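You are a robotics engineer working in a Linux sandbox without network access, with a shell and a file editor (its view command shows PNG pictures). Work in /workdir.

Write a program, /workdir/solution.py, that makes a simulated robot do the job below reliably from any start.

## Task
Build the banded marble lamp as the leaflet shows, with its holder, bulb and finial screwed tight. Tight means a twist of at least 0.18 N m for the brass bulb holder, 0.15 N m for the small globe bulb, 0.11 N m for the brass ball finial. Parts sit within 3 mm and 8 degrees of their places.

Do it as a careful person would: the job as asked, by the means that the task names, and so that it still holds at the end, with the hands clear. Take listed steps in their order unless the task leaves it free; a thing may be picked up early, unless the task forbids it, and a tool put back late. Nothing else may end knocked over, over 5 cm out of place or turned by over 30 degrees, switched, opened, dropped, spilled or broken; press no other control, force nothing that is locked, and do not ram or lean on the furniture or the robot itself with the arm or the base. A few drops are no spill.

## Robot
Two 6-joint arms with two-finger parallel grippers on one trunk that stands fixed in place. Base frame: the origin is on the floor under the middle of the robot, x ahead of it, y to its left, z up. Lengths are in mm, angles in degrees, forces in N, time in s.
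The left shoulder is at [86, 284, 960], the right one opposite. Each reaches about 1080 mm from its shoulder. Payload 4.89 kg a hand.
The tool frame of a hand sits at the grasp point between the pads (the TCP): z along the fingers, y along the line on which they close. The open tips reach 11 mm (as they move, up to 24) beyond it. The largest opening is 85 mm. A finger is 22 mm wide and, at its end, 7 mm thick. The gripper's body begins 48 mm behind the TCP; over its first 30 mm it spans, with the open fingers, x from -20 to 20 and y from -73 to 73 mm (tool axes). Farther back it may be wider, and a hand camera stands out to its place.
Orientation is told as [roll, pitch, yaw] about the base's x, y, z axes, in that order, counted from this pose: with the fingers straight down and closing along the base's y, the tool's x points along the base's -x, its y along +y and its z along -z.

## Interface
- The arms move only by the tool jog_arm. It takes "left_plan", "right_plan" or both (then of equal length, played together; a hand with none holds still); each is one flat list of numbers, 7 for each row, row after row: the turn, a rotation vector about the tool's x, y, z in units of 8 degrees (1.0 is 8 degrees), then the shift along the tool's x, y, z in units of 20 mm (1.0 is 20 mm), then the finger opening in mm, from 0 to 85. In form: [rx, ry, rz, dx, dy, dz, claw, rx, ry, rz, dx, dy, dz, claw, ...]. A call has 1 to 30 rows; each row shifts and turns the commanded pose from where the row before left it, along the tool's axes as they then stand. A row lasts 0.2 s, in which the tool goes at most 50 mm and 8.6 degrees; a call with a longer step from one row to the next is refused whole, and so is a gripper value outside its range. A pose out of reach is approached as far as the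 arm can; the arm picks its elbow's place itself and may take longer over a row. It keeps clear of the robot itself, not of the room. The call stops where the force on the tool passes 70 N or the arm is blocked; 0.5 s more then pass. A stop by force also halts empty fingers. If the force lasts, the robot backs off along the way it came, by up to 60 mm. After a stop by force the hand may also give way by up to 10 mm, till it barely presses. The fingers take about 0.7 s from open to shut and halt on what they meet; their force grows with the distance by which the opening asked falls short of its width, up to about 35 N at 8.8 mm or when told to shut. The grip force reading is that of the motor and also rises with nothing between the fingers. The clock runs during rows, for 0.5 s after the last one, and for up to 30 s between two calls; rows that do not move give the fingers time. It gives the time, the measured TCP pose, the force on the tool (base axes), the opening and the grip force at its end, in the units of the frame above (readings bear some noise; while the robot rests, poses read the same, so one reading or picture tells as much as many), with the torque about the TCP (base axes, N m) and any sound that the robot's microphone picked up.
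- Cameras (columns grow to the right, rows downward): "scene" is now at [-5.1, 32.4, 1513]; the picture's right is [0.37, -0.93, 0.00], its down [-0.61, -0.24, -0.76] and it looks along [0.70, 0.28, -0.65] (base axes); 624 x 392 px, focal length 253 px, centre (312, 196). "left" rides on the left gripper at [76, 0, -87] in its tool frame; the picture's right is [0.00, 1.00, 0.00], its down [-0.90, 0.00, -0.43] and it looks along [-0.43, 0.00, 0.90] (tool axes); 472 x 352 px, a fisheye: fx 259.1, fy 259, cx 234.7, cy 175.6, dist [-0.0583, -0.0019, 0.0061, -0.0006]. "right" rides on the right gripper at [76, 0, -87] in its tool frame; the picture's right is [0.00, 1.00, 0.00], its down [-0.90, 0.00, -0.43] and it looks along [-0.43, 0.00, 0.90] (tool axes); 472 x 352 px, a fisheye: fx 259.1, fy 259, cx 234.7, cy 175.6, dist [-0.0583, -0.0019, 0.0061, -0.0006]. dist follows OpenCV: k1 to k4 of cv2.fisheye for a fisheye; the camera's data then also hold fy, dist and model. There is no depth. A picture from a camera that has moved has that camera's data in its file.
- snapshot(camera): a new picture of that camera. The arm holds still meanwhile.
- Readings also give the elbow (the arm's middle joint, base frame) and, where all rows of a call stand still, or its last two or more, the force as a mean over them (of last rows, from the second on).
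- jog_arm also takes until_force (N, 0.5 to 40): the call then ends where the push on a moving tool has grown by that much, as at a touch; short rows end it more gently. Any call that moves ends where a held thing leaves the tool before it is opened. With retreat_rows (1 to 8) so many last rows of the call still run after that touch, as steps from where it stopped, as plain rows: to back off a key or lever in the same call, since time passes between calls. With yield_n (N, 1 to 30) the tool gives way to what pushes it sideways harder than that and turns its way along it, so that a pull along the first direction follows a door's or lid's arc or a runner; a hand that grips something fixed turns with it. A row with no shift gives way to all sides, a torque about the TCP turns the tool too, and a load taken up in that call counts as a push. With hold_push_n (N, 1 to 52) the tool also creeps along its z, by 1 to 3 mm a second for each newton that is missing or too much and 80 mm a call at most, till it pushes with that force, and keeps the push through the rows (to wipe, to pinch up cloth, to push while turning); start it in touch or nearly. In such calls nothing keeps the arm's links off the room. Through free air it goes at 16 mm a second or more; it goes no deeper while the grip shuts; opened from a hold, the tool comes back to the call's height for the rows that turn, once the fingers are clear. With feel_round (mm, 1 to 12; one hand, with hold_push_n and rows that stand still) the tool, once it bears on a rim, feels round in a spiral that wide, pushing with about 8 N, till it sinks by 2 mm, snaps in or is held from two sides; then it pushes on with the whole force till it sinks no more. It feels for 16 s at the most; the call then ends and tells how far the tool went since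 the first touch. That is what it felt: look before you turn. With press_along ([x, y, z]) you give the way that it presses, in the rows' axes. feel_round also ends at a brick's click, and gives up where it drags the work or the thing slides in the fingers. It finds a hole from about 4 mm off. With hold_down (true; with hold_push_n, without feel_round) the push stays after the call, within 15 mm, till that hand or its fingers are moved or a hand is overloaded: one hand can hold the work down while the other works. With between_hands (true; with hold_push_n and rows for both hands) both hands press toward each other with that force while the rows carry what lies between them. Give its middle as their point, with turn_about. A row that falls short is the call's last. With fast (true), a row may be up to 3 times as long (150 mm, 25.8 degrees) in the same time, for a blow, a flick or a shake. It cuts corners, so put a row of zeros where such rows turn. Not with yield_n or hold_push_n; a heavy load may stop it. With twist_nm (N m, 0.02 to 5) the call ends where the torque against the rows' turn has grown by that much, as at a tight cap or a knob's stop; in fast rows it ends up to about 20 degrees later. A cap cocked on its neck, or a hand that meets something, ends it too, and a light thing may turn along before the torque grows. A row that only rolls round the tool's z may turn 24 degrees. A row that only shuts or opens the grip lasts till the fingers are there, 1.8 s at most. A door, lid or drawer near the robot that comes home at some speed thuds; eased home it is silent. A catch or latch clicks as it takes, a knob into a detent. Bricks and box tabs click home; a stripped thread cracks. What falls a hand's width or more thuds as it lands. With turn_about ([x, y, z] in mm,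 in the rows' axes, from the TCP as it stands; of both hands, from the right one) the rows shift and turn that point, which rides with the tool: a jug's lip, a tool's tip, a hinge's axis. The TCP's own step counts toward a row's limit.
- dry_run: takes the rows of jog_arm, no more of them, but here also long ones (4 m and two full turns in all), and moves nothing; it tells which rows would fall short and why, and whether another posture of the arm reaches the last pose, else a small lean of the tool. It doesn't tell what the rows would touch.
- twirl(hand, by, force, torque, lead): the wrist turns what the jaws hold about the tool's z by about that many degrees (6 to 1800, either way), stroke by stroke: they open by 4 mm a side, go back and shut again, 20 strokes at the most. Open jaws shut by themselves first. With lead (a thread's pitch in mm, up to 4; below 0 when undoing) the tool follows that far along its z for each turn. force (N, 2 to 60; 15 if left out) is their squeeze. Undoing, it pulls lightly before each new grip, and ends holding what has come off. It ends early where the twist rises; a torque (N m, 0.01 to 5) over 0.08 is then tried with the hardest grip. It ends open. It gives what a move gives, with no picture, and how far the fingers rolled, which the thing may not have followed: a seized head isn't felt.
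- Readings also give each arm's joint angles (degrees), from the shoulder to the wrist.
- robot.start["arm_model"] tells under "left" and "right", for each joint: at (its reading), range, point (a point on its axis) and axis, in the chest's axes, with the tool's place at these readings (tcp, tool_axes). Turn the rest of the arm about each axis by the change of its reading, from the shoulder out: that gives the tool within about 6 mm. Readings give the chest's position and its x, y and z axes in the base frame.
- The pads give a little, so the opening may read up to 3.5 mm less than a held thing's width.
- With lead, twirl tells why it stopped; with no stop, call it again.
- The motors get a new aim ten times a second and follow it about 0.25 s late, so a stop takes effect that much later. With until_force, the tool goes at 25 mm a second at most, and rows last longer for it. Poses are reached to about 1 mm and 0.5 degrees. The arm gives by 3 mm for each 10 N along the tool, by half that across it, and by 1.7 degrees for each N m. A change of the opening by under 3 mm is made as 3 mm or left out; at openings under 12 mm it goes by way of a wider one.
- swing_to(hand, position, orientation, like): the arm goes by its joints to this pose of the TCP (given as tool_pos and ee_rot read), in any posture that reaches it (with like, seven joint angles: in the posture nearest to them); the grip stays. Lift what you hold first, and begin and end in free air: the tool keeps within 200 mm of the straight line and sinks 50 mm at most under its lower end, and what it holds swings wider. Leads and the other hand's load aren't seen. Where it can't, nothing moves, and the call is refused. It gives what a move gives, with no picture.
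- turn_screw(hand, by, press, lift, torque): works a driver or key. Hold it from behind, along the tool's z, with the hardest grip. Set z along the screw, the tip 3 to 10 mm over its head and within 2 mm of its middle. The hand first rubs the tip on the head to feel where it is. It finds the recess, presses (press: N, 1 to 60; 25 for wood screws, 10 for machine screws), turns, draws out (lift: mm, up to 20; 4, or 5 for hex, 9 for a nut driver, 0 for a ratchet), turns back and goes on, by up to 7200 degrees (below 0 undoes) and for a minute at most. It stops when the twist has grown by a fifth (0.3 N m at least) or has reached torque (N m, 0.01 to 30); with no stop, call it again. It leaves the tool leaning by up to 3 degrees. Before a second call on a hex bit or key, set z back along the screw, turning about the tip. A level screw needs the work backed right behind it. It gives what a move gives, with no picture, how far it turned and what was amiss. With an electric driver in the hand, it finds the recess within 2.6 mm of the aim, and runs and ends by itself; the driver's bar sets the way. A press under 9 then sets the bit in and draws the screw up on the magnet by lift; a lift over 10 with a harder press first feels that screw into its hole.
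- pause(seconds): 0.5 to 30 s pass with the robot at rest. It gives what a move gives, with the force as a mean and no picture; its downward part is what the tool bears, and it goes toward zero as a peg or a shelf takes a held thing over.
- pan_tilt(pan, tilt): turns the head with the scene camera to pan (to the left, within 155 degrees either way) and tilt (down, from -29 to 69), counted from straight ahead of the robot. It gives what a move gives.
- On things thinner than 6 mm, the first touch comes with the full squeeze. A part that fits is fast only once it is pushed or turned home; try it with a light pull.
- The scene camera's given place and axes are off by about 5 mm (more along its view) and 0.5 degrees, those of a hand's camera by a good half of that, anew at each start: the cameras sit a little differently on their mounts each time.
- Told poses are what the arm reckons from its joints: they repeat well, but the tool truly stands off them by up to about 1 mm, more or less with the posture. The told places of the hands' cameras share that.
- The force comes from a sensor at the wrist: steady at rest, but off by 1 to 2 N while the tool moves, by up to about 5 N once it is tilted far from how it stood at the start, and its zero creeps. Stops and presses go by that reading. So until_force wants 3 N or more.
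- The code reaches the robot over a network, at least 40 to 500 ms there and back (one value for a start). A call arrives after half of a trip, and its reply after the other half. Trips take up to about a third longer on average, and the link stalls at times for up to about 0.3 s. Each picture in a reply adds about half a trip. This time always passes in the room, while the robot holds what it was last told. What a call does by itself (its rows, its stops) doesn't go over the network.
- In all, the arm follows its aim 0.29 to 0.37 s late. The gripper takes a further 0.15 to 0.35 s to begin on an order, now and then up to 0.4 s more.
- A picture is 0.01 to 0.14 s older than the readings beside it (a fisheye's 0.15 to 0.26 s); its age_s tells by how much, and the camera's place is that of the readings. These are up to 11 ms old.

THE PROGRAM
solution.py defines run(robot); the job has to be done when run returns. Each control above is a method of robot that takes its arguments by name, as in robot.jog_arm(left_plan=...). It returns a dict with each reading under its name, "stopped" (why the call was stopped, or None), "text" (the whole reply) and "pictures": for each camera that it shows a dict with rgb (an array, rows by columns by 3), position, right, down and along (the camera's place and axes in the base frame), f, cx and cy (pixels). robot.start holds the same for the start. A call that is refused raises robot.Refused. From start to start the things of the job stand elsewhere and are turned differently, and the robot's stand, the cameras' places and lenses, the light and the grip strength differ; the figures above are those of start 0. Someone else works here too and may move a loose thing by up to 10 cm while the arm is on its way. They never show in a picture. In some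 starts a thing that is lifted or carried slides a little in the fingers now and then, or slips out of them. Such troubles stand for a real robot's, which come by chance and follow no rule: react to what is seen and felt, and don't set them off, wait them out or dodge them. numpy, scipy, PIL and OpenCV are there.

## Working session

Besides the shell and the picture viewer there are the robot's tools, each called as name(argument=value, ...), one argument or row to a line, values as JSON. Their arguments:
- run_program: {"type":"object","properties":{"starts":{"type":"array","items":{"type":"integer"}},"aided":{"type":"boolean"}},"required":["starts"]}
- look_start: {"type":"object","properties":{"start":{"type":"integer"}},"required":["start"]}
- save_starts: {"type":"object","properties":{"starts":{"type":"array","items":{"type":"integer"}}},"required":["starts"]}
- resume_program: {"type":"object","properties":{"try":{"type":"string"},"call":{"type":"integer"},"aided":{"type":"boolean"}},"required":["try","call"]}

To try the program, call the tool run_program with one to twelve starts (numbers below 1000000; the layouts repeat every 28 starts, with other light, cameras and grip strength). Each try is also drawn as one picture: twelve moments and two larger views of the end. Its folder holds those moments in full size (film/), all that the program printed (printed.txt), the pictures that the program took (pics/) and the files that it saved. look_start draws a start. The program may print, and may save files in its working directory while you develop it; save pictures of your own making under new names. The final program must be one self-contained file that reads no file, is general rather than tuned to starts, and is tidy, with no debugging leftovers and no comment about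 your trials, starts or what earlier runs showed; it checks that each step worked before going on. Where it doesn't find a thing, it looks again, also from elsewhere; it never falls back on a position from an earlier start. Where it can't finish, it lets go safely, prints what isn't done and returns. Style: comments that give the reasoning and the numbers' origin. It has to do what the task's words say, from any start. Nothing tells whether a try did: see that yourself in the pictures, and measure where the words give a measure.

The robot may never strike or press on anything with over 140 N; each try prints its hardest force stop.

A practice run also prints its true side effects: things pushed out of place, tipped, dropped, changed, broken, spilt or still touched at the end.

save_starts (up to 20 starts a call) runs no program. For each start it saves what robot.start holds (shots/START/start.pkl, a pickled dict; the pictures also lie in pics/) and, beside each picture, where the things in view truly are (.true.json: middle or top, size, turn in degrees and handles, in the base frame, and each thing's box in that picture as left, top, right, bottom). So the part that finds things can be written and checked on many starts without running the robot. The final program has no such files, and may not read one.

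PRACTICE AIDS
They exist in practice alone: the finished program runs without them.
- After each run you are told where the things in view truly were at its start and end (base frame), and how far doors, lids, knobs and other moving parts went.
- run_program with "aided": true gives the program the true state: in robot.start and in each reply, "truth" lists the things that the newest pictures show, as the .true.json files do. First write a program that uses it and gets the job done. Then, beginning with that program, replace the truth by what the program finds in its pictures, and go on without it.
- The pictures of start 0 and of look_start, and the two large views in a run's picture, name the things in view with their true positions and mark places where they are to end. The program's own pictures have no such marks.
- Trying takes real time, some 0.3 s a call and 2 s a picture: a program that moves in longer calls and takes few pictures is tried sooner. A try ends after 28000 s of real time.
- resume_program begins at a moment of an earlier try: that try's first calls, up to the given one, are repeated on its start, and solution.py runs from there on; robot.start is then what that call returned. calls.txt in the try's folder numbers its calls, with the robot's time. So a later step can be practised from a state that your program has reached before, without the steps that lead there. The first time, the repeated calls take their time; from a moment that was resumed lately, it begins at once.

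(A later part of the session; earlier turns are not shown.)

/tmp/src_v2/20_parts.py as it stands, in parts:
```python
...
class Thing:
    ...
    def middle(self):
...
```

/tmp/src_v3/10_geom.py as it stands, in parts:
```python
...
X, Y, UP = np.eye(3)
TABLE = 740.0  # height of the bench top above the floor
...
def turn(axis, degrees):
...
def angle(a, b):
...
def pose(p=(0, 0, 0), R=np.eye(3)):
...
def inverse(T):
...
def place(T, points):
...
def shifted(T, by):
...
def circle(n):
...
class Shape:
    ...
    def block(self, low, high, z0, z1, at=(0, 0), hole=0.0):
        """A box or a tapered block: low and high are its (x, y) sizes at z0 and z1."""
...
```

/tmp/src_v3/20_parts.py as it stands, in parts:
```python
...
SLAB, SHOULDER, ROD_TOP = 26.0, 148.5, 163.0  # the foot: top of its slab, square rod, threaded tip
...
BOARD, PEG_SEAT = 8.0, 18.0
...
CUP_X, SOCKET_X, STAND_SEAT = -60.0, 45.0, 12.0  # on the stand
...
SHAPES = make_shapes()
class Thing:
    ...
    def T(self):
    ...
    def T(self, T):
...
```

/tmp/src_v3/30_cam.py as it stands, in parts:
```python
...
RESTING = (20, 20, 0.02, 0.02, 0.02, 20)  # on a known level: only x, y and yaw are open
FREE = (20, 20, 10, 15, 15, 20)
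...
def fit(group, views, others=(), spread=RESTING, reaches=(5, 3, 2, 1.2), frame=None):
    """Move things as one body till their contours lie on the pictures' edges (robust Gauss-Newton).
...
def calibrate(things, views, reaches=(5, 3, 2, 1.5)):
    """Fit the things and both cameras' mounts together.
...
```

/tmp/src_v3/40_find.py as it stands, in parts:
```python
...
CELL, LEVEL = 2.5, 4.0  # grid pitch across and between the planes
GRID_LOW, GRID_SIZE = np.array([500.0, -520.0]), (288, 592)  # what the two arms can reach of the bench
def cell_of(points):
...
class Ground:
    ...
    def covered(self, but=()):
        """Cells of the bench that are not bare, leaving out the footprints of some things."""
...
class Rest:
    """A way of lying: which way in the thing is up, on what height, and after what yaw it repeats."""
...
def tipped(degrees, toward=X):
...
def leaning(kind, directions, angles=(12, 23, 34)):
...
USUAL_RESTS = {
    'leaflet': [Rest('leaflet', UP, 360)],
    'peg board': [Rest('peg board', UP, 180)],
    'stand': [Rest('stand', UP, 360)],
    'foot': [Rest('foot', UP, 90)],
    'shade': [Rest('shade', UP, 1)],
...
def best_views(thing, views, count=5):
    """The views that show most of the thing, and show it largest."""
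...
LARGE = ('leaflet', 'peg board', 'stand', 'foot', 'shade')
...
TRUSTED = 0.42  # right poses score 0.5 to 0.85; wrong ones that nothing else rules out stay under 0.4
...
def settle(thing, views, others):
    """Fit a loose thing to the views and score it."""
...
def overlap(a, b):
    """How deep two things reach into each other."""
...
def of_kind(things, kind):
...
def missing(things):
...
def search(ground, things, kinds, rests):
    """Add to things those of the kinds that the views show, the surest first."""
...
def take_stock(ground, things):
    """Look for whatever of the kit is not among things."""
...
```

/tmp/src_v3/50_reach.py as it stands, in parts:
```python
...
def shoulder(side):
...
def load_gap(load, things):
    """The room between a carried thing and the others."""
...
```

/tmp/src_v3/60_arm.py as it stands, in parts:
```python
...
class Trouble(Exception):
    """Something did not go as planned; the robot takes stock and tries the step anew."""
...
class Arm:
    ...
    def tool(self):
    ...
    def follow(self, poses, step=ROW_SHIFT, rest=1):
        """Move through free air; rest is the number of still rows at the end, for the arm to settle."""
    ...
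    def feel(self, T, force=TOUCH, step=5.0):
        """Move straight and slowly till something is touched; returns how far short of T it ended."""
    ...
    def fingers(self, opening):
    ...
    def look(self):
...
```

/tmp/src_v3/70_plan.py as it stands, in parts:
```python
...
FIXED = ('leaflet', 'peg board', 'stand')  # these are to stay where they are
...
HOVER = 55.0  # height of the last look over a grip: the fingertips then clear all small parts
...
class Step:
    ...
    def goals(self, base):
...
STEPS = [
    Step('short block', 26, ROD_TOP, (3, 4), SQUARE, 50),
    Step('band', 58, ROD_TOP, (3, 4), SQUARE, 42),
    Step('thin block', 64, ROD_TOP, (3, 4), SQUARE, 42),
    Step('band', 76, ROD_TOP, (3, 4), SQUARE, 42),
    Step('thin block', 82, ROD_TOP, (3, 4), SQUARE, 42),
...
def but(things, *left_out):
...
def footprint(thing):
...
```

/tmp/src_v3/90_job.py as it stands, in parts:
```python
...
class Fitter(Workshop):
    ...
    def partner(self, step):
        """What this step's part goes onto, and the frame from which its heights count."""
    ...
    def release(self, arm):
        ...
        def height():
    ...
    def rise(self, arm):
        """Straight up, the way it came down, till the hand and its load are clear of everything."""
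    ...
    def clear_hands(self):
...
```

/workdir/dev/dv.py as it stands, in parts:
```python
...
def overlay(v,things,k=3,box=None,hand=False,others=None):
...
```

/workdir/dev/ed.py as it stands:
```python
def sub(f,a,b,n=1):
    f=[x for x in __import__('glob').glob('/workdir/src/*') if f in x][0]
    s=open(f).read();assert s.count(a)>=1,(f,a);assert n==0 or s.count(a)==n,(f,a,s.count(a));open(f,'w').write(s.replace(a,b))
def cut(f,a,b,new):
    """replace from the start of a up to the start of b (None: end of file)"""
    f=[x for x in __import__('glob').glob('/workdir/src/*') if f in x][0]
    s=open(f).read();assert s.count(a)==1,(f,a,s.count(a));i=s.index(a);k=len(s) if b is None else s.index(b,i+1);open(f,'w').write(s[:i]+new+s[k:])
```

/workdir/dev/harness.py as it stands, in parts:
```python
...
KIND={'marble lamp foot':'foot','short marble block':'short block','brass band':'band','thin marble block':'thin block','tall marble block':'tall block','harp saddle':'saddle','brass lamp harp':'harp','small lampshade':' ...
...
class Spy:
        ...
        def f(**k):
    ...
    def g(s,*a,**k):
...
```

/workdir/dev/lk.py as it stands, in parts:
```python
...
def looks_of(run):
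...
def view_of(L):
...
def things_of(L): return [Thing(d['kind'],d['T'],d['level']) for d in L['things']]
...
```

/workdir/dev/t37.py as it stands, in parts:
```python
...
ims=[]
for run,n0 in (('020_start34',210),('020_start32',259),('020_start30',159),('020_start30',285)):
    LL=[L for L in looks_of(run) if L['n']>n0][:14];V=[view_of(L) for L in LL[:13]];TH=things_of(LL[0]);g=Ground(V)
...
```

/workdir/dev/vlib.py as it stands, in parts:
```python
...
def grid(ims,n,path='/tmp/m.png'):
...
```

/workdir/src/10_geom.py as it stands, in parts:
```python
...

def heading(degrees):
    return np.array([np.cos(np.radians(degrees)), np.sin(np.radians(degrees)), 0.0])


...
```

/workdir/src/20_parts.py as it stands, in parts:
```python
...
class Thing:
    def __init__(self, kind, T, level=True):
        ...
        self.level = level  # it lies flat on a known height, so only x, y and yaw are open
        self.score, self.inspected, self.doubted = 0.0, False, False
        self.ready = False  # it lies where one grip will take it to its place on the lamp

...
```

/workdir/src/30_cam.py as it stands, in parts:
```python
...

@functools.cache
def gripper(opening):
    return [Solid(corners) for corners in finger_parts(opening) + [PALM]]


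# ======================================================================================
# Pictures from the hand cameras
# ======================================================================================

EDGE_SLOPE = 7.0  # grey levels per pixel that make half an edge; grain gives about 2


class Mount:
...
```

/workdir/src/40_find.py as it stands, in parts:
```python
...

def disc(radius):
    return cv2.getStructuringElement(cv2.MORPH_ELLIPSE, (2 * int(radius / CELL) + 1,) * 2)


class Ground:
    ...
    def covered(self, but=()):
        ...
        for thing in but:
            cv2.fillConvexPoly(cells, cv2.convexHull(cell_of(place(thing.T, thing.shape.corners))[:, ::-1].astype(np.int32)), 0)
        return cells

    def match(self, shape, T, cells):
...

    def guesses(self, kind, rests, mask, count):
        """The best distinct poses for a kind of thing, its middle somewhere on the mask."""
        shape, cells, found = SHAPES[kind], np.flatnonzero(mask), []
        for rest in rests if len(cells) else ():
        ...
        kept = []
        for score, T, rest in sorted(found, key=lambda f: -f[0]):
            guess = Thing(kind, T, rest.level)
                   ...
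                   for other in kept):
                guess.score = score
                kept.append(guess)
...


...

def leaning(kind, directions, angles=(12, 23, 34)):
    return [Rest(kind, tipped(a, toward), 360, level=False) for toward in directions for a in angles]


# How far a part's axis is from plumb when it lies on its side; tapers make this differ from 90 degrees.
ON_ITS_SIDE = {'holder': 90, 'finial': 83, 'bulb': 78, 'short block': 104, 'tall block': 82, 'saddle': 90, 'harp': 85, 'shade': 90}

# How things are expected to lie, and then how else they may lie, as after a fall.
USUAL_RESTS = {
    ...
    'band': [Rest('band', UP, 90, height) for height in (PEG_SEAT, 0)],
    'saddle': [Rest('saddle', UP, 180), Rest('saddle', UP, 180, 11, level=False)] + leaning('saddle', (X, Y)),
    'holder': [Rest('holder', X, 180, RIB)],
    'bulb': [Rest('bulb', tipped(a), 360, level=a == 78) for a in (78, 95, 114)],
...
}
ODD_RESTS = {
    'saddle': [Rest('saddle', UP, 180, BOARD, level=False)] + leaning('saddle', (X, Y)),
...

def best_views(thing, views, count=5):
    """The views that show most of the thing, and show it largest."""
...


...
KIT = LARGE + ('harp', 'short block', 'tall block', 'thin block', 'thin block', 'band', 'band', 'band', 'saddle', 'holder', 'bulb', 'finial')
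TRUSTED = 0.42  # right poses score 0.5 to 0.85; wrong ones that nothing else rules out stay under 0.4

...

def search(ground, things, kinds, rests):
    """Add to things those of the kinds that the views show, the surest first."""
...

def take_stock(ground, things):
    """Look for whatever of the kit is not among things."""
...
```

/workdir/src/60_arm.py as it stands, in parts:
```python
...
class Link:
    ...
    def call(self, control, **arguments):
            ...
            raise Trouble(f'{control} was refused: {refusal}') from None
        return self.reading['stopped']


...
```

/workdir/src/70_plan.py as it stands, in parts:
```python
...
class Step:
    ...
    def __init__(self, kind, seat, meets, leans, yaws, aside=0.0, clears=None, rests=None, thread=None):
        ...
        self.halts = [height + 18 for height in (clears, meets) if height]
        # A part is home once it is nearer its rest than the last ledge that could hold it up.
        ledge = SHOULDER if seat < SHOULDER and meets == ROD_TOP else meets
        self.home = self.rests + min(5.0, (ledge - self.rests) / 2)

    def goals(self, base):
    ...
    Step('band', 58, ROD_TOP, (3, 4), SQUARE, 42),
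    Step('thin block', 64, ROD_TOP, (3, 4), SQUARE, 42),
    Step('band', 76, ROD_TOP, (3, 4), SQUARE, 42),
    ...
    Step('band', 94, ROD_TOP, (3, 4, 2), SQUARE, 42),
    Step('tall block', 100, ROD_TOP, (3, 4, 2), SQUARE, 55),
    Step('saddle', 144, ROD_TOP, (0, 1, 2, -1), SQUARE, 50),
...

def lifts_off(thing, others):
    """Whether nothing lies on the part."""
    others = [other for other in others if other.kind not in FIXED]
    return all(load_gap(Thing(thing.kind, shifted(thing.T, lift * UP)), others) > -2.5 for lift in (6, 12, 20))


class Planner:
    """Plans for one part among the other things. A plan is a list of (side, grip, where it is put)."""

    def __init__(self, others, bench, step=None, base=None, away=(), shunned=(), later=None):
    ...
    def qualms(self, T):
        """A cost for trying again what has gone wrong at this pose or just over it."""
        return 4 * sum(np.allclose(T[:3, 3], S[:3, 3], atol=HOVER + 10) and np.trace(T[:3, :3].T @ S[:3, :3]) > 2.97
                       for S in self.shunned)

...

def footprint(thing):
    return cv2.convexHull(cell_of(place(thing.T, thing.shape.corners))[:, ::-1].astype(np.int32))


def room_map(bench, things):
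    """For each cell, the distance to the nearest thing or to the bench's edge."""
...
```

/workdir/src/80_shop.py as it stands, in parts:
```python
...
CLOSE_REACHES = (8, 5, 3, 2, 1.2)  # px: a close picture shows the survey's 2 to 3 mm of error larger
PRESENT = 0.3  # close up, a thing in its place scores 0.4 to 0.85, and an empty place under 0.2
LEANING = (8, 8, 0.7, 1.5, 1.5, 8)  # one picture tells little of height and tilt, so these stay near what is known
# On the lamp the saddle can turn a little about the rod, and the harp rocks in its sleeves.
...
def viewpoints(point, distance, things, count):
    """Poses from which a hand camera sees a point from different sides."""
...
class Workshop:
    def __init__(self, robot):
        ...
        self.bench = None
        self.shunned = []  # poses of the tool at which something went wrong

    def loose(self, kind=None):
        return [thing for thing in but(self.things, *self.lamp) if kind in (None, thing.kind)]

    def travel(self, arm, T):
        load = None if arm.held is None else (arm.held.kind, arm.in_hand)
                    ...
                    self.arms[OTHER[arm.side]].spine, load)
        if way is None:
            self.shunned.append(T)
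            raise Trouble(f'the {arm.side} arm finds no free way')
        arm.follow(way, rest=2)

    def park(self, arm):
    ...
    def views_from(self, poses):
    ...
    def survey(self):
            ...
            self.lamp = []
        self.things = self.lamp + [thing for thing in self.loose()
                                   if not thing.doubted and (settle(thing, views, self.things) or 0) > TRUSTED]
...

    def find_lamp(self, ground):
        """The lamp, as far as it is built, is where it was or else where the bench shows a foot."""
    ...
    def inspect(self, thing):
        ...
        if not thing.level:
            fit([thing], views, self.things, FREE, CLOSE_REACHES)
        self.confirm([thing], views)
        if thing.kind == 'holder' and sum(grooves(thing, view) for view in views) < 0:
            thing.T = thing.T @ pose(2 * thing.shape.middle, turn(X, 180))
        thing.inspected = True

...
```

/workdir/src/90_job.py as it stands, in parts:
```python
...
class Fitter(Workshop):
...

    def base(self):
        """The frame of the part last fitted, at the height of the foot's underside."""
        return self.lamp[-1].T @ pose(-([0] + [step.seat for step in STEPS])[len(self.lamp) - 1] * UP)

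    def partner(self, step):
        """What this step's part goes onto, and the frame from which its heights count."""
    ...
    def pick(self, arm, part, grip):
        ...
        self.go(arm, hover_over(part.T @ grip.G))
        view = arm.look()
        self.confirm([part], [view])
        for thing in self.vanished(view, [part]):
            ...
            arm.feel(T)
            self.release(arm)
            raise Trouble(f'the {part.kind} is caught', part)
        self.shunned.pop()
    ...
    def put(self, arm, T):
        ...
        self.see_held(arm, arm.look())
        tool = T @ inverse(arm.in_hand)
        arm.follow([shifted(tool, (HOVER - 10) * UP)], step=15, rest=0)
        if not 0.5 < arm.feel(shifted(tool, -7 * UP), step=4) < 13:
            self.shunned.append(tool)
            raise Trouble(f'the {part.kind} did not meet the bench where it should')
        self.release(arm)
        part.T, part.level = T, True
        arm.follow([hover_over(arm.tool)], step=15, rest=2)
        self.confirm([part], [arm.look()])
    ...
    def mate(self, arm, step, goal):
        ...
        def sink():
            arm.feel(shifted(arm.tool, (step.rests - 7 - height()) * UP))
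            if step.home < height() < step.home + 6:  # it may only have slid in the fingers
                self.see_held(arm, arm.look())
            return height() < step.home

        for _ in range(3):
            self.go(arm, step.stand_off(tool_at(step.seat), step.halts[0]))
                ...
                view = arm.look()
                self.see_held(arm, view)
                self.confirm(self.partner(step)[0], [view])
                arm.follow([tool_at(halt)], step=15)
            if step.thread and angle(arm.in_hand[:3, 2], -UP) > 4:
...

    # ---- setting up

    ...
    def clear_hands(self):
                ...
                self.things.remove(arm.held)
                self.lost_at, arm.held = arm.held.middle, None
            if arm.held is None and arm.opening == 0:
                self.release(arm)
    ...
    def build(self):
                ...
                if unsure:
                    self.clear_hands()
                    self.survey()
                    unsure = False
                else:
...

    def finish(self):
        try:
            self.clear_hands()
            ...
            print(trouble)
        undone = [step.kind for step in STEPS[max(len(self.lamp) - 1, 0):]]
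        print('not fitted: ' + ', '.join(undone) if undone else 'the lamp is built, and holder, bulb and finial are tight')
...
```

View /tmp/m.png

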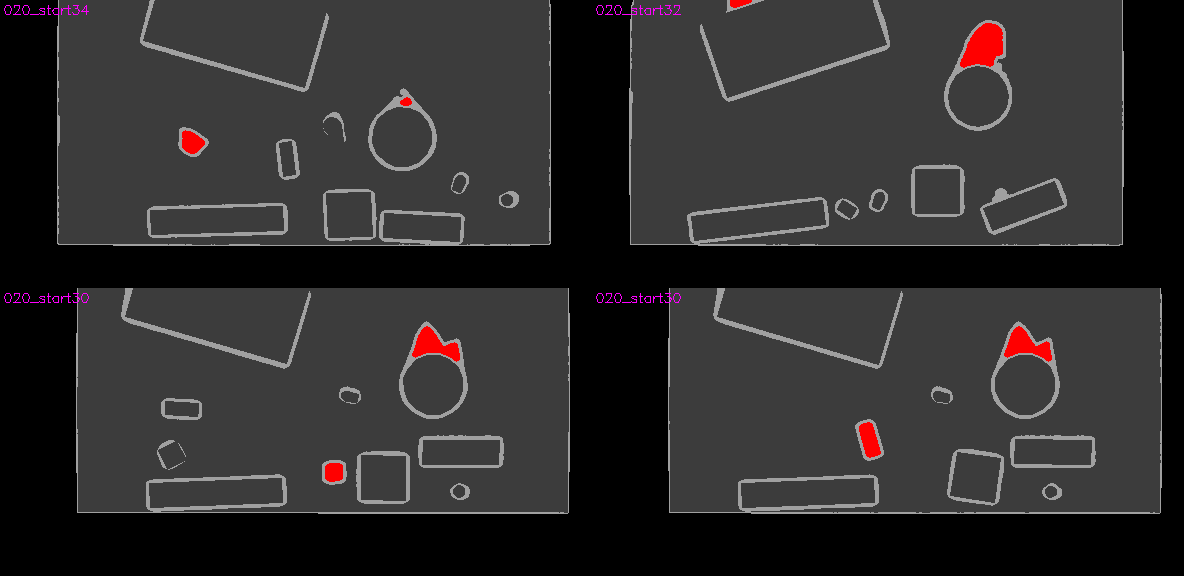

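```bash
cd /workdir/dev; python3 - <<'E'
from ed import *
# ---------- 40_find
sub('40_find',"""def disc(radius):""","""def footprint(thing):
    return cv2.convexHull(cell_of(place(thing.T, thing.shape.corners))[:, ::-1].astype(np.int32))


def disc(radius):""")
cut('70_plan',"def footprint(thing):","def room_map","")
sub('40_find',"""            cv2.fillConvexPoly(cells, cv2.convexHull(cell_of(place(thing.T, thing.shape.corners))[:, ::-1].astype(np.int32)), 0)
        return cells
""","""            cv2.fillConvexPoly(cells, footprint(thing), 0)
        return cells

    def patches(self, things):
        \"\"\"The middles of places that the things do not explain: something lies there, or no view reaches them.\"\"\"
        cells = cv2.morphologyEx(self.covered(things), cv2.MORPH_OPEN, disc(13))
        return [np.r_[GRID_LOW + CELL * middle[::-1], TABLE] for middle in cv2.connectedComponentsWithStats(cells)[3][1:]]
""")
cut('40_find',"    def guesses(self","        shape, cells, found",'''    def guesses(self, kind, rests, mask, count, apart=40, beside=()):
        """The best poses for a kind of thing: its middle on the mask, so many degrees apart, and not inside those beside it."""
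''')
cut('40_find',"        for score, T, rest in sorted(found","                guess.score = score","""        for score, T, rest in sorted(found, key=lambda f: -f[0])[:1500]:
            guess = Thing(kind, T, rest.level)
            if (all(np.linalg.norm(guess.middle - other.middle) > 12 or askew(T, other.T) > apart for other in kept)
                    and all(overlap(guess, thing) < 7 for thing in beside)):
""")
sub('10_geom',"def heading(degrees):","""def askew(A, B):
    \"\"\"The angle between two poses.\"\"\"
    return np.degrees(np.arccos(np.clip(((A[:3, :3] * B[:3, :3]).sum() - 1) / 2, -1, 1)))


def heading(degrees):""")
sub('70_plan',"""np.allclose(T[:3, 3], S[:3, 3], atol=HOVER + 10) and np.trace(T[:3, :3].T @ S[:3, :3]) > 2.97
                       for S in self.shunned)""","""np.allclose(T[:3, 3], S[:3, 3], atol=HOVER + 10) and askew(T, S) < 10 for S in self.shunned)""")
sub('40_find',"""def leaning(kind, directions, angles=(12, 23, 34)):
    return [Rest(kind, tipped(a, toward), 360, level=False) for toward in directions for a in angles]


""","")
sub('40_find',"# How things are expected to lie, and then how else they may lie, as after a fall.","# How things are expected to lie. The saddle and the bulb may lean on something flat.")
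sub('40_find',"""Rest('saddle', UP, 180, 11, level=False)] + leaning('saddle', (X, Y)),""","""Rest('saddle', UP, 180, 11, level=False)]
    + [Rest('saddle', tipped(a, toward), 360, level=False) for toward in (X, Y) for a in (12, 23, 34)],""")
cut('40_find',"ODD_RESTS = {","def best_views",'''

@functools.cache
def any_rests(kind, height):
    """Every way up that a fall may leave, in steps that a fit bridges; what looks alike is left out."""
    most = {'foot': 30, 'band': 90, 'thin block': 90, 'holder': 90}.get(kind, 180)
    towards = {'saddle': (0, 30, 60, 90, 120, 150), 'harp': (90,)}.get(kind, (0,) if kind in ROUND_PARTS else (0, 45))
    ups = [UP, -UP][:1 + (most == 180)] + [tipped(a, heading(toward)) for a in range(15, min(most + 1, 180), 15) for toward in towards]
    return [Rest(kind, up, 360, height, level=False) for up in ups]


''')
sub('40_find',"# How far a part's axis is from plumb when","ROUND_PARTS = ('holder', 'bulb', 'finial', 'shade')\n# How far a part's axis is from plumb when")
cut('40_find',"def search(ground","def take_stock",'''def accept(guesses, views, things):
    """Add to things the guesses that the views bear out, the surest first."""
    guesses = [guess for guess in guesses if settle(guess, views, things) is not None]
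    for guess in sorted(guesses, key=lambda g: -g.score - 0.05 * g.level):
        if guess.kind in missing(things) and all(overlap(guess, thing) < 3.5 for thing in things):
            # Scored again, since what was accepted meanwhile may hide a part of it.
            if (settle(guess, views, things) or 0) > TRUSTED:
                things.append(guess)


def usual_guesses(ground, things, kinds):
    guesses = []
    for kind in dict.fromkeys(kinds):
        # Bands and the saddle may lie on something flat, and the saddle may cover a thin block.
        shared = {'band': ('peg board',), 'saddle': ('peg board', 'stand', 'thin block'), 'thin block': ('saddle',)}
        mask = ground.covered([thing for thing in things if thing.kind not in shared.get(kind, ())])
        if kind in ('leaflet', 'shade'):  # their middles may show bench, or lie beyond it
            mask = cv2.dilate(mask, disc(70))
            mask[::2] = mask[:, ::2] = 0
        guesses += ground.guesses(kind, USUAL_RESTS.get(kind, ()), mask, 3 if kind in LARGE else 2 + 2 * kinds.count(kind))
    return guesses


def fallen_guesses(ground, things, kind, near):
    """Poses any way up round a place: on the bench or leaning on something, and on top of what is flat."""
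    mask, reach = np.zeros(GRID_SIZE, np.uint8), SHAPES[kind].radius
    cv2.circle(mask, tuple(map(int, cell_of(near)[::-1])), int((100 + reach) / CELL), 1, -1)
    mask &= cv2.dilate(ground.covered(), disc(reach / 2)) if SHAPES[kind].airy else ground.covered()
    if kind == 'shade':
        mask[::2] = mask[:, ::2] = 0
    guesses = ground.guesses(kind, any_rests(kind, 0), mask, 24, 20, things)
    for under in things if kind not in LARGE else ():
        if under.kind in FLAT_TOPS:
            on_it = mask & cv2.fillConvexPoly(np.zeros_like(mask), footprint(under), 1)
            guesses += ground.guesses(kind, any_rests(kind, FLAT_TOPS[under.kind]), on_it, 8, 20, things)
    return guesses


''')
sub('40_find',"TRUSTED = 0.42","FLAT_TOPS = {'foot': SLAB, 'stand': STAND_SEAT, 'peg board': BOARD}\nTRUSTED = 0.42")
cut('40_find',"def take_stock",None,'''def take_stock(ground, things, fallen=()):
    """Look for whatever of the kit is not among things, lying as usual. What has fallen is not expected to."""
    def wanted():
        return [kind for kind in missing(things) if kind not in fallen]

    for kind in LARGE:
        if kind in wanted():
            accept(usual_guesses(ground, things, [kind]), ground.views, things)
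    for stand in of_kind(things, 'stand') if 'harp' in missing(things) else ():
        accept([Thing('harp', stand.T @ pose((SOCKET_X, 0, STAND_SEAT)), level=False)], ground.views, things)
    # Each round leaves less bench unexplained, and so fewer false leads for the next.
    for _ in range(3):
        accept(usual_guesses(ground, things, [kind for kind in wanted() if kind not in LARGE]), ground.views, things)


''')
E
cat > t38.py <<'E'
from lk import *
ims=[]
for run,n0,kind in (('020_start34',210,'tall block'),('020_start32',259,'saddle'),('020_start30',159,'thin block'),('020_start30',285,'saddle')):
    LL=[L for L in looks_of(run) if L['n']>n0][:13];V=[view_of(L) for L in LL];TH=things_of(LL[0]);g=Ground(V)
    tr=[t for L in LL for t in L['truth'] if KIND.get(t['name'])==kind and t['centre'][2]<800][-1];c=np.array(tr['centre'])
    t0=time.process_time();G=fallen_guesses(g,TH,kind,c+[30,-20,0]);t1=time.process_time();first=[round(float(x.score),2) for x in G];n=len(TH);accept(G,V,TH)
    print(run,kind,c,tr['tilt'],len(G),f'{t1-t0:.1f}s {time.process_time()-t1:.1f}s',[p[:2].round() for p in g.patches(TH[:n])],len(TH)-n)
    for x in sorted(G,key=lambda x:-(x.score or 0))[:5]:print('   ',G.index(x),first[G.index(x)],round(x.score,2),x.middle-c,round(angle(x.T[:3,2],UP)))
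    for v in best_views(TH[-1],V,3):ims.append(overlay(v,TH[-1:],4,(c,45),others=TH))
grid(ims,6)
E
export OMP_NUM_THREADS=1 OPENBLAS_NUM_THREADS=1; python3 t38.py
```

```text
020_start34 tall block [858. 479. 763.] 82 24 3.1s 1.7s [array([863., 479.]), array([965., -52.])] 1
    6 0.35 0.72 [ 0.28 -0.98 -0.62] 82
    0 0.68 0.72 [ 0.27 -0.97 -0.63] 82
    11 0.33 0.71 [ 0.29 -1.01 -0.59] 82
    1 0.4 0.45 [-1.49 -3.24  1.09] 95
    17 0.31 0.45 [ 3.36 -0.55  1.13] 103
020_start32 saddle [719. -64. 783.] 73 40 14.4s 4.9s [array([732., -64.]), array([1103.,  -21.]), array([1208.,  592.])] 1
    1 0.46 0.68 [-0.13 -0.72 -1.56] 74
    21 0.36 0.45 [ 0.74 -4.4  -0.78] 74
    11 0.39 0.36 [-16.59   8.09   0.78] 87
    33 0.38 0.32 [ -3.64 -26.64 -20.73] 160
    22 0.36 0.31 [-13.62 -95.76 -28.52] 132
020_start30 thin block [758. 124. 746.] 0 32 3.0s 2.0s [array([758., 123.]), array([1076., -128.])] 1
    4 0.53 0.86 [ 0.12  0.15 -1.  ] 0
    6 0.49 0.86 [ 0.07  0.07 -0.98] 0
    14 0.38 0.86 [ 0.1   0.14 -1.  ] 0
    17 0.35 0.86 [ 0.13  0.12 -1.01] 0
    16 0.35 0.86 [ 0.11  0.14 -1.01] 0
020_start30 saddle [840. 265. 752.] 0 32 8.7s 2.7s [array([838., 265.]), array([1076., -128.])] 1
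    1 0.48 0.75 [-1.03  0.07 -0.03] 1
    0 0.49 0.75 [-1.02  0.08 -0.01] 1
    2 0.45 0.56 [-0.85 -3.03 -0.95] 127
    18 0.36 0.52 [ 0.56 -0.79 -2.65] 156
    10 0.38 0.44 [-2.08  1.72  0.5 ] 120
```

View /tmp/m.png

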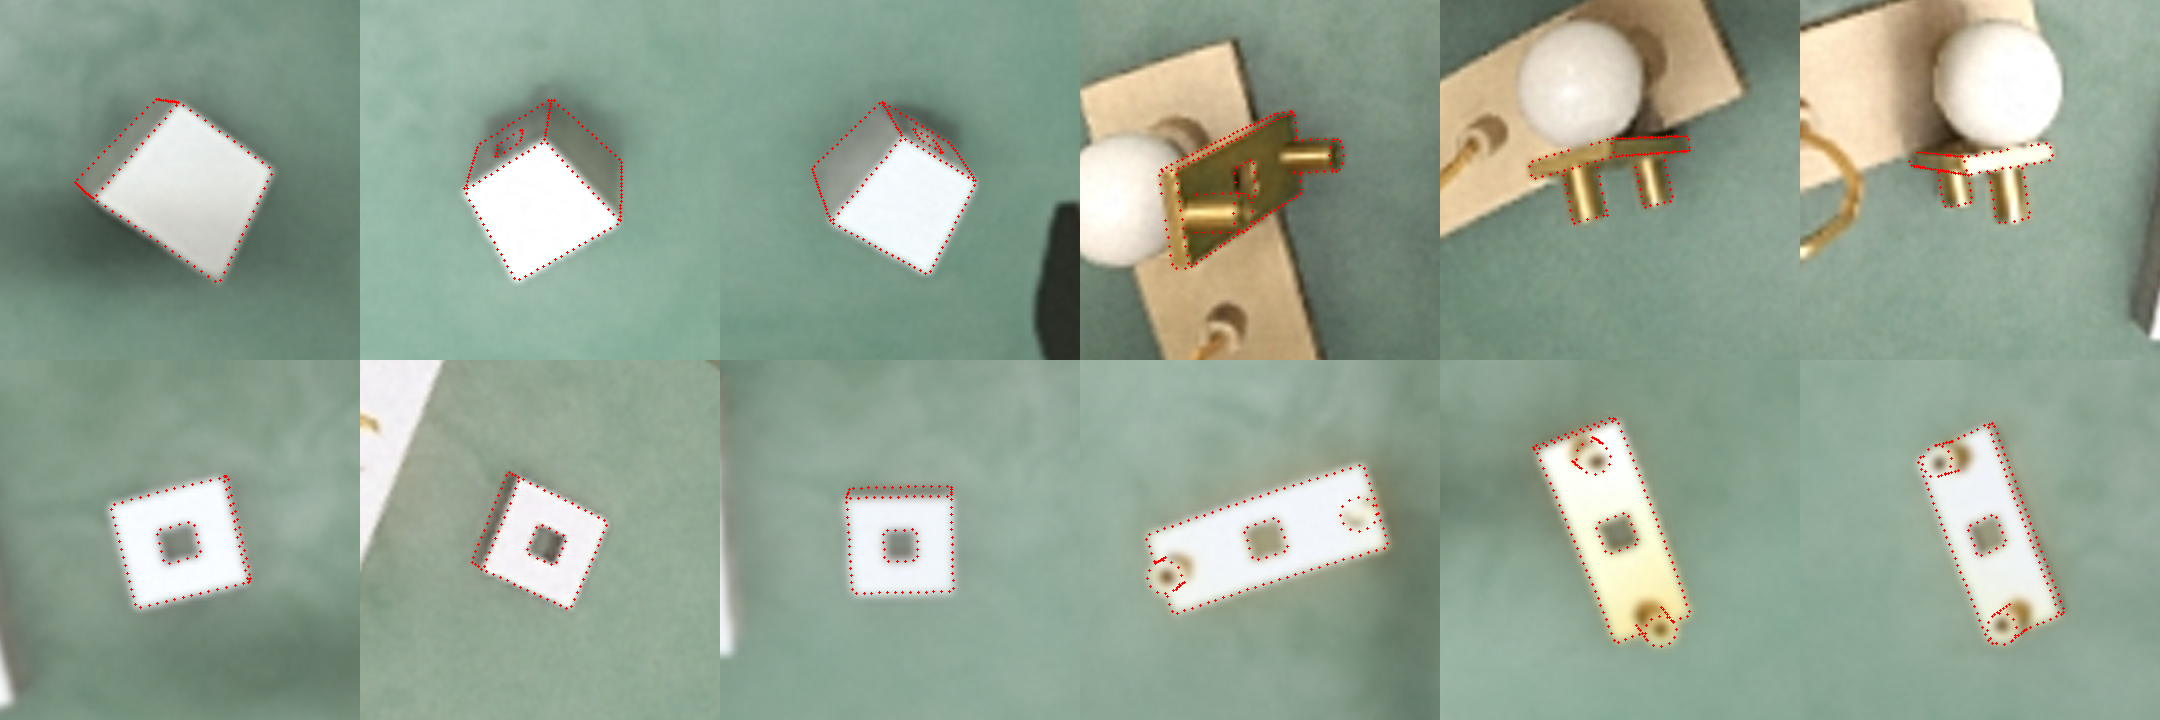

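```bash
cd /workdir/dev; python3 - <<'E'
from ed import *
cut('40_find',"def fallen_guesses","    if kind == 'shade':\n        mask[::2] = mask[:, ::2] = 0\n    guesses = ground",'''def fallen_guesses(ground, things, kind, near, within):
    """Poses any way up round a place: on the bench or leaning on something, and on top of what is flat."""
    shape = SHAPES[kind]
    mask = cv2.circle(np.zeros(GRID_SIZE, np.uint8), cell_of(near)[::-1].tolist(), int((within + shape.radius) / CELL), 1, -1)
    if not shape.airy:
        mask &= ground.covered()
''')
sub('40_find',"""    if kind == 'shade':
        mask[::2] = mask[:, ::2] = 0
    guesses = ground""","""    if shape.radius > 60:
        mask[::2] = mask[:, ::2] = 0
    guesses = ground""")
# ---------- 80_shop
sub('80_shop',"""        self.shunned = []  # poses of the tool at which something went wrong
""","""        self.shunned = []  # poses of the tool at which something went wrong
        self.lost = []  # things that are not where they were, in their last known poses
        self.fruitless = 0  # surveys in a row that left something unfound
""")
sub('80_shop',"""    def travel(self, arm, T):""","""    def base(self):
        \"\"\"The frame of the part last fitted, at the height of the foot's underside.\"\"\"
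        return self.lamp[-1].T @ pose(-([0] + [step.seat for step in STEPS])[len(self.lamp) - 1] * UP)

    def travel(self, arm, T):""")
cut('90_job',"    def base(self):","    def partner","")
sub('80_shop',"""        if way is None:
            self.shunned.append(T)
            raise Trouble(f'the {arm.side} arm finds no free way')
        arm.follow(way, rest=2)
""","""        self.shunned.append(T)  # till the arm is there
        if way is None:
            raise Trouble(f'the {arm.side} arm finds no free way')
        arm.follow(way, rest=2)
        self.shunned.pop()
""")
cut('80_shop',"        self.things = self.lamp + [thing for thing in self.loose()","    def find_lamp",'''        fallen = [thing.kind for thing in self.lost if thing.fallen]
        kept = [thing for thing in self.loose() if not thing.doubted and self.still_there(thing, views)]
        self.lost += but(self.loose(), *kept)
        self.things = self.lamp + kept
        if self.lamp:
            self.find_lamp(ground)
        take_stock(ground, self.things, fallen)
        if first:
            calibrate([thing for thing in self.things if thing.kind != 'leaflet'], views, (2, 1.5))
        for kind in missing(self.things):
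            self.hunt(kind, ground)
        self.lost = [thing for thing in self.lost if thing.kind in missing(self.things)]
        self.fruitless = self.fruitless + 1 if missing(self.things) else 0

    def still_there(self, thing, views):
        """What no picture shows is taken to be where it was."""
        before, score = thing.T, settle(thing, views, self.things)
        if score is None or score <= TRUSTED:
            thing.T = before
        return score is None or score > TRUSTED

    def hunt(self, kind, ground):
        """Look closely where a missing thing was last seen, and where the bench shows something unknown."""
        last = of_kind(self.lost, kind)[-1:]
        origin = last[0].middle if last else np.array([800.0, 150, TABLE])
        # A part that falls comes to rest within about 100 mm, unless it rolls.
        places = [(np.linalg.norm((at - origin)[:2]), at, 10) for at in ground.patches(self.things)]
        places += [(130, origin, 100)] * len(last)
        for _, at, within in sorted(places, key=lambda entry: entry[0])[:3 + self.fruitless]:
            at, count = np.r_[at[:2], TABLE + 15], len(self.things)
            close = self.views_from(viewpoints(at, 140 + 1.5 * SHAPES[kind].radius, self.things, min(3 + self.fruitless, 6)))
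            closer = Ground(ground.views + close)
            guesses = fallen_guesses(closer, self.things, kind, at, within) if kind not in FIXED else []
            accept(guesses + usual_guesses(closer, self.things, [kind]), closer.views, self.things)
            if len(self.things) > count:
                return
        if last and self.lamp and kind == STEPS[len(self.lamp) - 1].kind and np.linalg.norm((origin - self.lamp[0].middle)[:2]) < 20:
            self.find_on_lamp(STEPS[len(self.lamp) - 1])

    def find_on_lamp(self, step):
        """A part that was let go over the lamp is in its seat, or is held up on a thread or on the rod's shoulder."""
        base = self.base()
        views = self.views_from(viewpoints(place(base, (step.rests + 10) * UP), 150 + SHAPES[step.kind].radius, self.things, 2))
        seated = [Thing(step.kind, shifted(goal, (step.rests - step.seat) * UP)) for goal in step.goals(base)[:2]]
        held_up = [Thing(step.kind, base @ pose(SHOULDER * UP, turn(UP, yaw))) for yaw in range(0, 180, 10) if step.on_rod]
        fit(self.lamp, views, self.things + seated[:1], RESTING, CLOSE_REACHES)
        for trial in seated + held_up:
            trial.score = fit([trial], views, self.things, (0.7, 0.7, 0.3, 0.3, 0.3, 3), CLOSE_REACHES[1:]) or 0
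        best = max(seated + held_up, key=lambda trial: trial.score)
        if best.score > 0.2:  # marble on marble, or brass in glare, shows few edges
            best.inspected = True
            self.things.append(best)
            if best in seated and not step.thread:
                self.lamp.append(best)

''')
sub('80_shop',"""            fit([thing], views, self.things, FREE, CLOSE_REACHES)
""","""            fit([thing], views, self.things, FREE, CLOSE_REACHES)
            hovering = place(thing.T, thing.shape.corners)[:, 2].min() - TABLE
            if hovering < 2:  # within the fit's error of the bench, so on it
                thing.T = shifted(thing.T, -hovering * UP)
""")
sub('10_geom',"self.score, self.inspected, self.doubted = 0.0, False, False","self.score, self.inspected, self.doubted, self.fallen = 0.0, False, False, False")
sub('70_plan',"""        # A part is home once it is nearer its rest than the last ledge that could hold it up.
        ledge = SHOULDER if seat < SHOULDER and meets == ROD_TOP else meets
        self.home = self.rests + min(5.0, (ledge - self.rests) / 2)
""","""        self.on_rod = seat < SHOULDER and meets == ROD_TOP
        # A part is home once it is nearer its rest than the last ledge that could hold it up. Far down
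        # the square rod nothing can, and a part that seems higher has only slid in the fingers.
        self.home = self.rests + (min(20.0, (SHOULDER - seat) / 3) if self.on_rod else min(5.0, (meets - self.rests) / 2))
""")
cut('70_plan',"    return all(load_gap(Thing(thing.kind, shifted(thing.T, lift * UP)), others)","\n\nclass Planner","""    return all(overlap(Thing(thing.kind, shifted(thing.T, lift * UP)), other) < 2.5
               for other in others for lift in (6, 12, 20) if other.kind != 'foot' or not threaded(thing, other))
""")
sub('70_plan',"def lifts_off(thing, others):",'''def threaded(thing, foot):
    return np.linalg.norm((thing.T - foot.T)[:2, 3]) < 5


def lifts_off(thing, others):''')
# ---------- 60_arm
sub('60_arm',"""        return self.reading['stopped']
""","""        for remark in self.reading:
            if 'leant on' in remark:
                raise Trouble(remark)
        return self.reading['stopped']
""")
# ---------- 90_job
cut('90_job',"        tool = T @ inverse(arm.in_hand)\n        arm.follow([shifted(tool, (HOVER - 10)","        self.release(arm)\n        part.T, part.level = T, True","""        tool = T @ inverse(arm.in_hand)
        arm.feel(shifted(tool, 20 * UP), step=15)
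        arm.feel(shifted(tool, -15 * UP), step=4)
        # An early touch means that the part has slid down in the fingers, or that something is under it.
        if (part.T - T)[2, 3] > 6 and self.see_held(arm, arm.look()) > FIRM and (part.T - T)[2, 3] > 6:
            self.shunned.append(tool)
            raise Trouble(f'the {part.kind} did not meet the bench where it should')
""")
sub('80_shop',"LEANING = (8","FIRM = 0.45  # a part that is held as supposed scores over 0.55\nLEANING = (8")
cut('90_job',"            arm.feel(shifted(arm.tool, (step.rests - 7 - height()) * UP))","            return height() < step.home\n","""            arm.feel(shifted(arm.tool, (step.rests - 7 - height()) * UP))
            if step.on_rod and step.home < height() < SHOULDER - 10:  # it only rubs
                arm.feel(shifted(arm.tool, (step.rests - 7 - height()) * UP))
            elif not step.on_rod and step.home < height() < step.home + 6:  # it may have slid in the fingers
                self.see_held(arm, arm.look())
""")
sub('90_job',"""                self.see_held(arm, view)
                self.confirm(self.partner(step)[0], [view])
""","""                if self.see_held(arm, view) < FIRM:
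                    raise Trouble(f'the {part.kind} has shifted in the fingers')
                self.confirm(self.partner(step)[0], [view])
""")
cut('90_job',"        view = arm.look()\n        self.confirm(self.lamp if step in STEPS","    # ---- setting up","""        self.confirm(self.lamp if step in STEPS else self.partner(step)[0] + [part], [arm.look()])
        if step.on_rod and SHOULDER - step.seat < 10:  # too little between seat and shoulder to go by feel alone
            self.things.remove(self.lamp.pop())
            self.find_on_lamp(step)

""")
sub('90_job',"""                self.lost_at, arm.held = arm.held.middle, None
""","""                self.lost.append(arm.held)
                arm.held.fallen, arm.held = True, None
""")
cut('90_job',"        try:\n            self.clear_hands()\n            for arm in self.arms.values():","        undone =","""        for action in [self.clear_hands] + [functools.partial(self.retire, arm) for arm in self.arms.values()]:
            try:
                action()
            except Trouble as trouble:
                print(trouble)
""")
sub('90_job',"""    def finish(self):
""","""    def retire(self, arm):
        if arm.held is not None:  # no better place was found: it is lowered onto whatever is under it
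            arm.feel(shifted(arm.tool, (TABLE - arm.tool[2, 3]) * UP))
            self.release(arm)
            self.rise(arm)
        self.park(arm)

    def finish(self):
""")
E
grep -n "def survey" -A24 ../src/80_shop.py
```

```text
112:    def survey(self):
113-        """Look the whole bench over: keep what is where it was, and search for the rest."""
114-        views, first = self.overview(), self.bench is None
115-        if first:
116-            calibrate([], views, (5, 4, 2))
117-        ground = Ground(views)
118-        if first:
119-            self.bench = ground.bench
120-        if len(self.lamp) == 1:  # a bare foot is set up anew, wherever it now stands
121-            self.lamp = []
122-        fallen = [thing.kind for thing in self.lost if thing.fallen]
123-        kept = [thing for thing in self.loose() if not thing.doubted and self.still_there(thing, views)]
124-        self.lost += but(self.loose(), *kept)
125-        self.things = self.lamp + kept
126-        if self.lamp:
127-            self.find_lamp(ground)
128-        take_stock(ground, self.things, fallen)
129-        if first:
130-            calibrate([thing for thing in self.things if thing.kind != 'leaflet'], views, (2, 1.5))
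131-        for kind in missing(self.things):
132-            self.hunt(kind, ground)
133-        self.lost = [thing for thing in self.lost if thing.kind in missing(self.things)]
134-        self.fruitless = self.fruitless + 1 if missing(self.things) else 0
135-
136-    def still_there(self, thing, views):Traceback (most recent call last):
  File "<stdin>", line 98, in <module>
  File "/workdir/dev/ed.py", line 3, in sub
    s=open(f).read();assert s.count(a)>=1,(f,a);assert n==0 or s.count(a)==n,(f,a,s.count(a));open(f,'w').write(s.replace(a,b))
                            ^^^^^^^^^^^^^
AssertionError: ('/workdir/src/10_geom.py', 'self.score, self.inspected, self.doubted = 0.0, False, False')
```

```bash
cd /workdir/dev; python3 - <<'E'
from ed import *
sub('20_parts',"""        self.score, self.inspected, self.doubted = 0.0, False, False
""","""        self.score, self.inspected, self.doubted = 0.0, False, False
        self.fallen = False  # it may lie any way up
""")
sub('80_shop',"""        fallen = [thing.kind for thing in self.lost if thing.fallen]
""","")
sub('80_shop',"take_stock(ground, self.things, fallen)","take_stock(ground, self.things, [thing.kind for thing in self.lost if thing.fallen])")
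sub('80_shop',"""            if len(self.things) > count:
                return
""","""            if len(self.things) > count:
                self.things[-1].fallen = True
                return
""")
sub('90_job',"        part.T, part.level = T, True\n","        part.T, part.level, part.fallen = T, True, False\n")
sub('70_plan',"""        # A part is home once it is nearer its rest than the last ledge that could hold it up.
        ledge = SHOULDER if seat < SHOULDER and meets == ROD_TOP else meets
        self.home = self.rests + min(5.0, (ledge - self.rests) / 2)
""","""        self.on_rod = seat < SHOULDER and meets == ROD_TOP
        # A part is home once it is nearer its rest than the last ledge that could hold it up. Far down
        # the square rod nothing can, and a part that seems higher has only slid in the fingers.
        self.home = self.rests + (min(20.0, (SHOULDER - seat) / 3) if self.on_rod else min(5.0, (meets - self.rests) / 2))
""")
cut('70_plan',"    return all(load_gap(Thing(thing.kind, shifted(thing.T, lift * UP)), others)","\n\nclass Planner","""    return all(overlap(Thing(thing.kind, shifted(thing.T, lift * UP)), other) < 2.5
               for other in others for lift in (6, 12, 20) if other.kind != 'foot' or not threaded(thing, other))
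""")
sub('70_plan',"def lifts_off(thing, others):",'''def threaded(thing, foot):
    return np.linalg.norm((thing.T - foot.T)[:2, 3]) < 5


def lifts_off(thing, others):''')
# ---------- 60_arm
sub('60_arm',"""        return self.reading['stopped']
""","""        for remark in self.reading:
            if 'leant on' in remark:
                raise Trouble(remark)
        return self.reading['stopped']
""")
# ---------- 90_job
cut('90_job',"        tool = T @ inverse(arm.in_hand)\n        arm.follow([shifted(tool, (HOVER - 10)","        self.release(arm)\n        part.T, part.level, part.fallen","""        tool = T @ inverse(arm.in_hand)
        if arm.feel(shifted(tool, 10 * UP), step=15) < 3:
            arm.feel(shifted(tool, -15 * UP), step=4)
        # An early touch means that the part has slid down in the fingers, or that something is under it.
        if (part.T - T)[2, 3] > 6 and self.see_held(arm, arm.look()) > FIRM and (part.T - T)[2, 3] > 6:
            self.shunned.append(tool)
            raise Trouble(f'the {part.kind} did not meet the bench where it should')
""")
sub('80_shop',"LEANING = (8","FIRM = 0.45  # a part that is held as supposed scores over 0.55\nLEANING = (8")
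cut('90_job',"            arm.feel(shifted(arm.tool, (step.rests - 7 - height()) * UP))","            return height() < step.home\n","""            arm.feel(shifted(arm.tool, (step.rests - 7 - height()) * UP))
            if step.on_rod and step.home < height() < SHOULDER - 10:  # it only rubs
                arm.feel(shifted(arm.tool, (step.rests - 7 - height()) * UP))
            elif not step.on_rod and step.home < height() < step.home + 6:  # it may have slid in the fingers
                self.see_held(arm, arm.look())
""")
sub('90_job',"""                self.see_held(arm, view)
                self.confirm(self.partner(step)[0], [view])
""","""                if self.see_held(arm, view) < FIRM:
                    raise Trouble(f'the {part.kind} has shifted in the fingers')
                self.confirm(self.partner(step)[0], [view])
""")
cut('90_job',"        view = arm.look()\n        self.confirm(self.lamp if step in STEPS","    # ---- setting up","""        self.confirm(self.lamp if step in STEPS else self.partner(step)[0] + [part], [arm.look()])
        if step.on_rod and SHOULDER - step.seat < 10:  # too little between seat and shoulder to go by feel alone
            self.things.remove(self.lamp.pop())
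            self.find_on_lamp(step)

""")
sub('90_job',"""                self.lost_at, arm.held = arm.held.middle, None
""","""                self.lost.append(arm.held)
                arm.held.fallen, arm.held = True, None
""")
cut('90_job',"        try:\n            self.clear_hands()\n            for arm in self.arms.values():","        undone =","""        for action in [self.clear_hands] + [functools.partial(self.retire, arm) for arm in self.arms.values()]:
            try:
                action()
            except Trouble as trouble:
                print(trouble)
""")
sub('90_job',"""    def finish(self):
""","""    def retire(self, arm):
        if arm.held is not None:  # no better place was found: it is lowered onto whatever is under it
            arm.feel(shifted(arm.tool, (TABLE - arm.tool[2, 3]) * UP))
            self.release(arm)
            self.rise(arm)
        self.park(arm)

    def finish(self):
""")
E
grep -n "def lifts_off" -B4 -A8 ../src/70_plan.py; grep -n "SEATED saddle" -B12 ../runs/020_start28/log.txt | cut -c1-200
```

```text
177-def threaded(thing, foot):
178-    return np.linalg.norm((thing.T - foot.T)[:2, 3]) < 5
179-
180-
181:def lifts_off(thing, others):
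182-    """Whether nothing lies on the part."""
183-    others = [other for other in others if other.kind not in FIXED]
184-    return all(overlap(Thing(thing.kind, shifted(thing.T, lift * UP)), other) < 2.5
185-               for other in others for lift in (6, 12, 20) if other.kind != 'foot' or not threaded(thing, other))
186-
187-
188-class Planner:
189-    """Plans for one part among the other things. A plan is a list of (side, grip, where it is put)."""
321-[226 589s]     look
322-[226 589s]   held moved [ 0.2  0.1 -0.1] [ 0.1 -0.4 -0.1] sup 0.77 0.78 err [ 0.5  0.5 -1.7] tilt 1/1 yaw -0.1
323-[226 589s]   confirm foot 8 moved [ 0.1  0.3 -0. ] [0.  0.  0.2] sup 0.68 err [0.5 0.  0.5] tilt 0/0 yaw 0.1 err [ 0.5  0.  -0. ] tilt 0/0 yaw 0.1
324-[227 591s]     jog_a l 5  [707.8, 59.5, 946.0] [-0.3, 0.7, 1.0] F [0.4, 0.2, -1.5] T [0.0, 0.06, 0.01] w 32.0  
325-[228 593s]     jog_a l 2  [707.7, 58.4, 936.5] [0.2, 0.2, 1.5] F [-0.2, 0.0, -1.1] T [0.0, -0.03, 0.02] w 32.0  
326-[229 594s]     jog_a l 2  [707.3, 59.5, 931.5] [-0.3, 0.2, 1.0] F [0.1, -0.3, -1.1] T [0.06, 0.02, 0.02] w 32.0  
327-[230 596s]     jog_a l 6 {'until_force': 5.0} [707.5, 59.3, 907.6] [-0.3, 0.1, 1.0] F [0.3, 0.0, 1.2] T [0.0, -0.05, 0.03] w 32.0 stopped in row 6 (left hand): the force on the tool changed by as 
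328-[230 596s]   reached 142.5 of 144
329-[231 598s]     jog_a l 3  [707.5, 59.3, 907.6] [-0.3, 0.1, 1.0] F [0.0, -0.1, 0.3] T [0.02, 0.01, 0.03] w 45.6  
330-[232 600s]     jog_a l 6  [707.3, 59.1, 962.7] [-0.1, 0.4, 1.0] F [0.1, -0.3, -0.7] T [0.05, 0.01, -0.01] w 45.6  
331-[233 600s]     look
332-[233 600s]   confirm foot 9 moved [-0.6 -0.  -0. ] [-0.  0. -0.] sup 0.69 err [-0.1 -0.   0.5] tilt 0/0 yaw 0.1 err [-0.1 -0.  -0. ] tilt 0/0 yaw 0.1
333:[233 600s]   SEATED saddle 0.67 0.67 err [-0.1 -0.  -0. ] tilt 0/0 yaw 0.1
```

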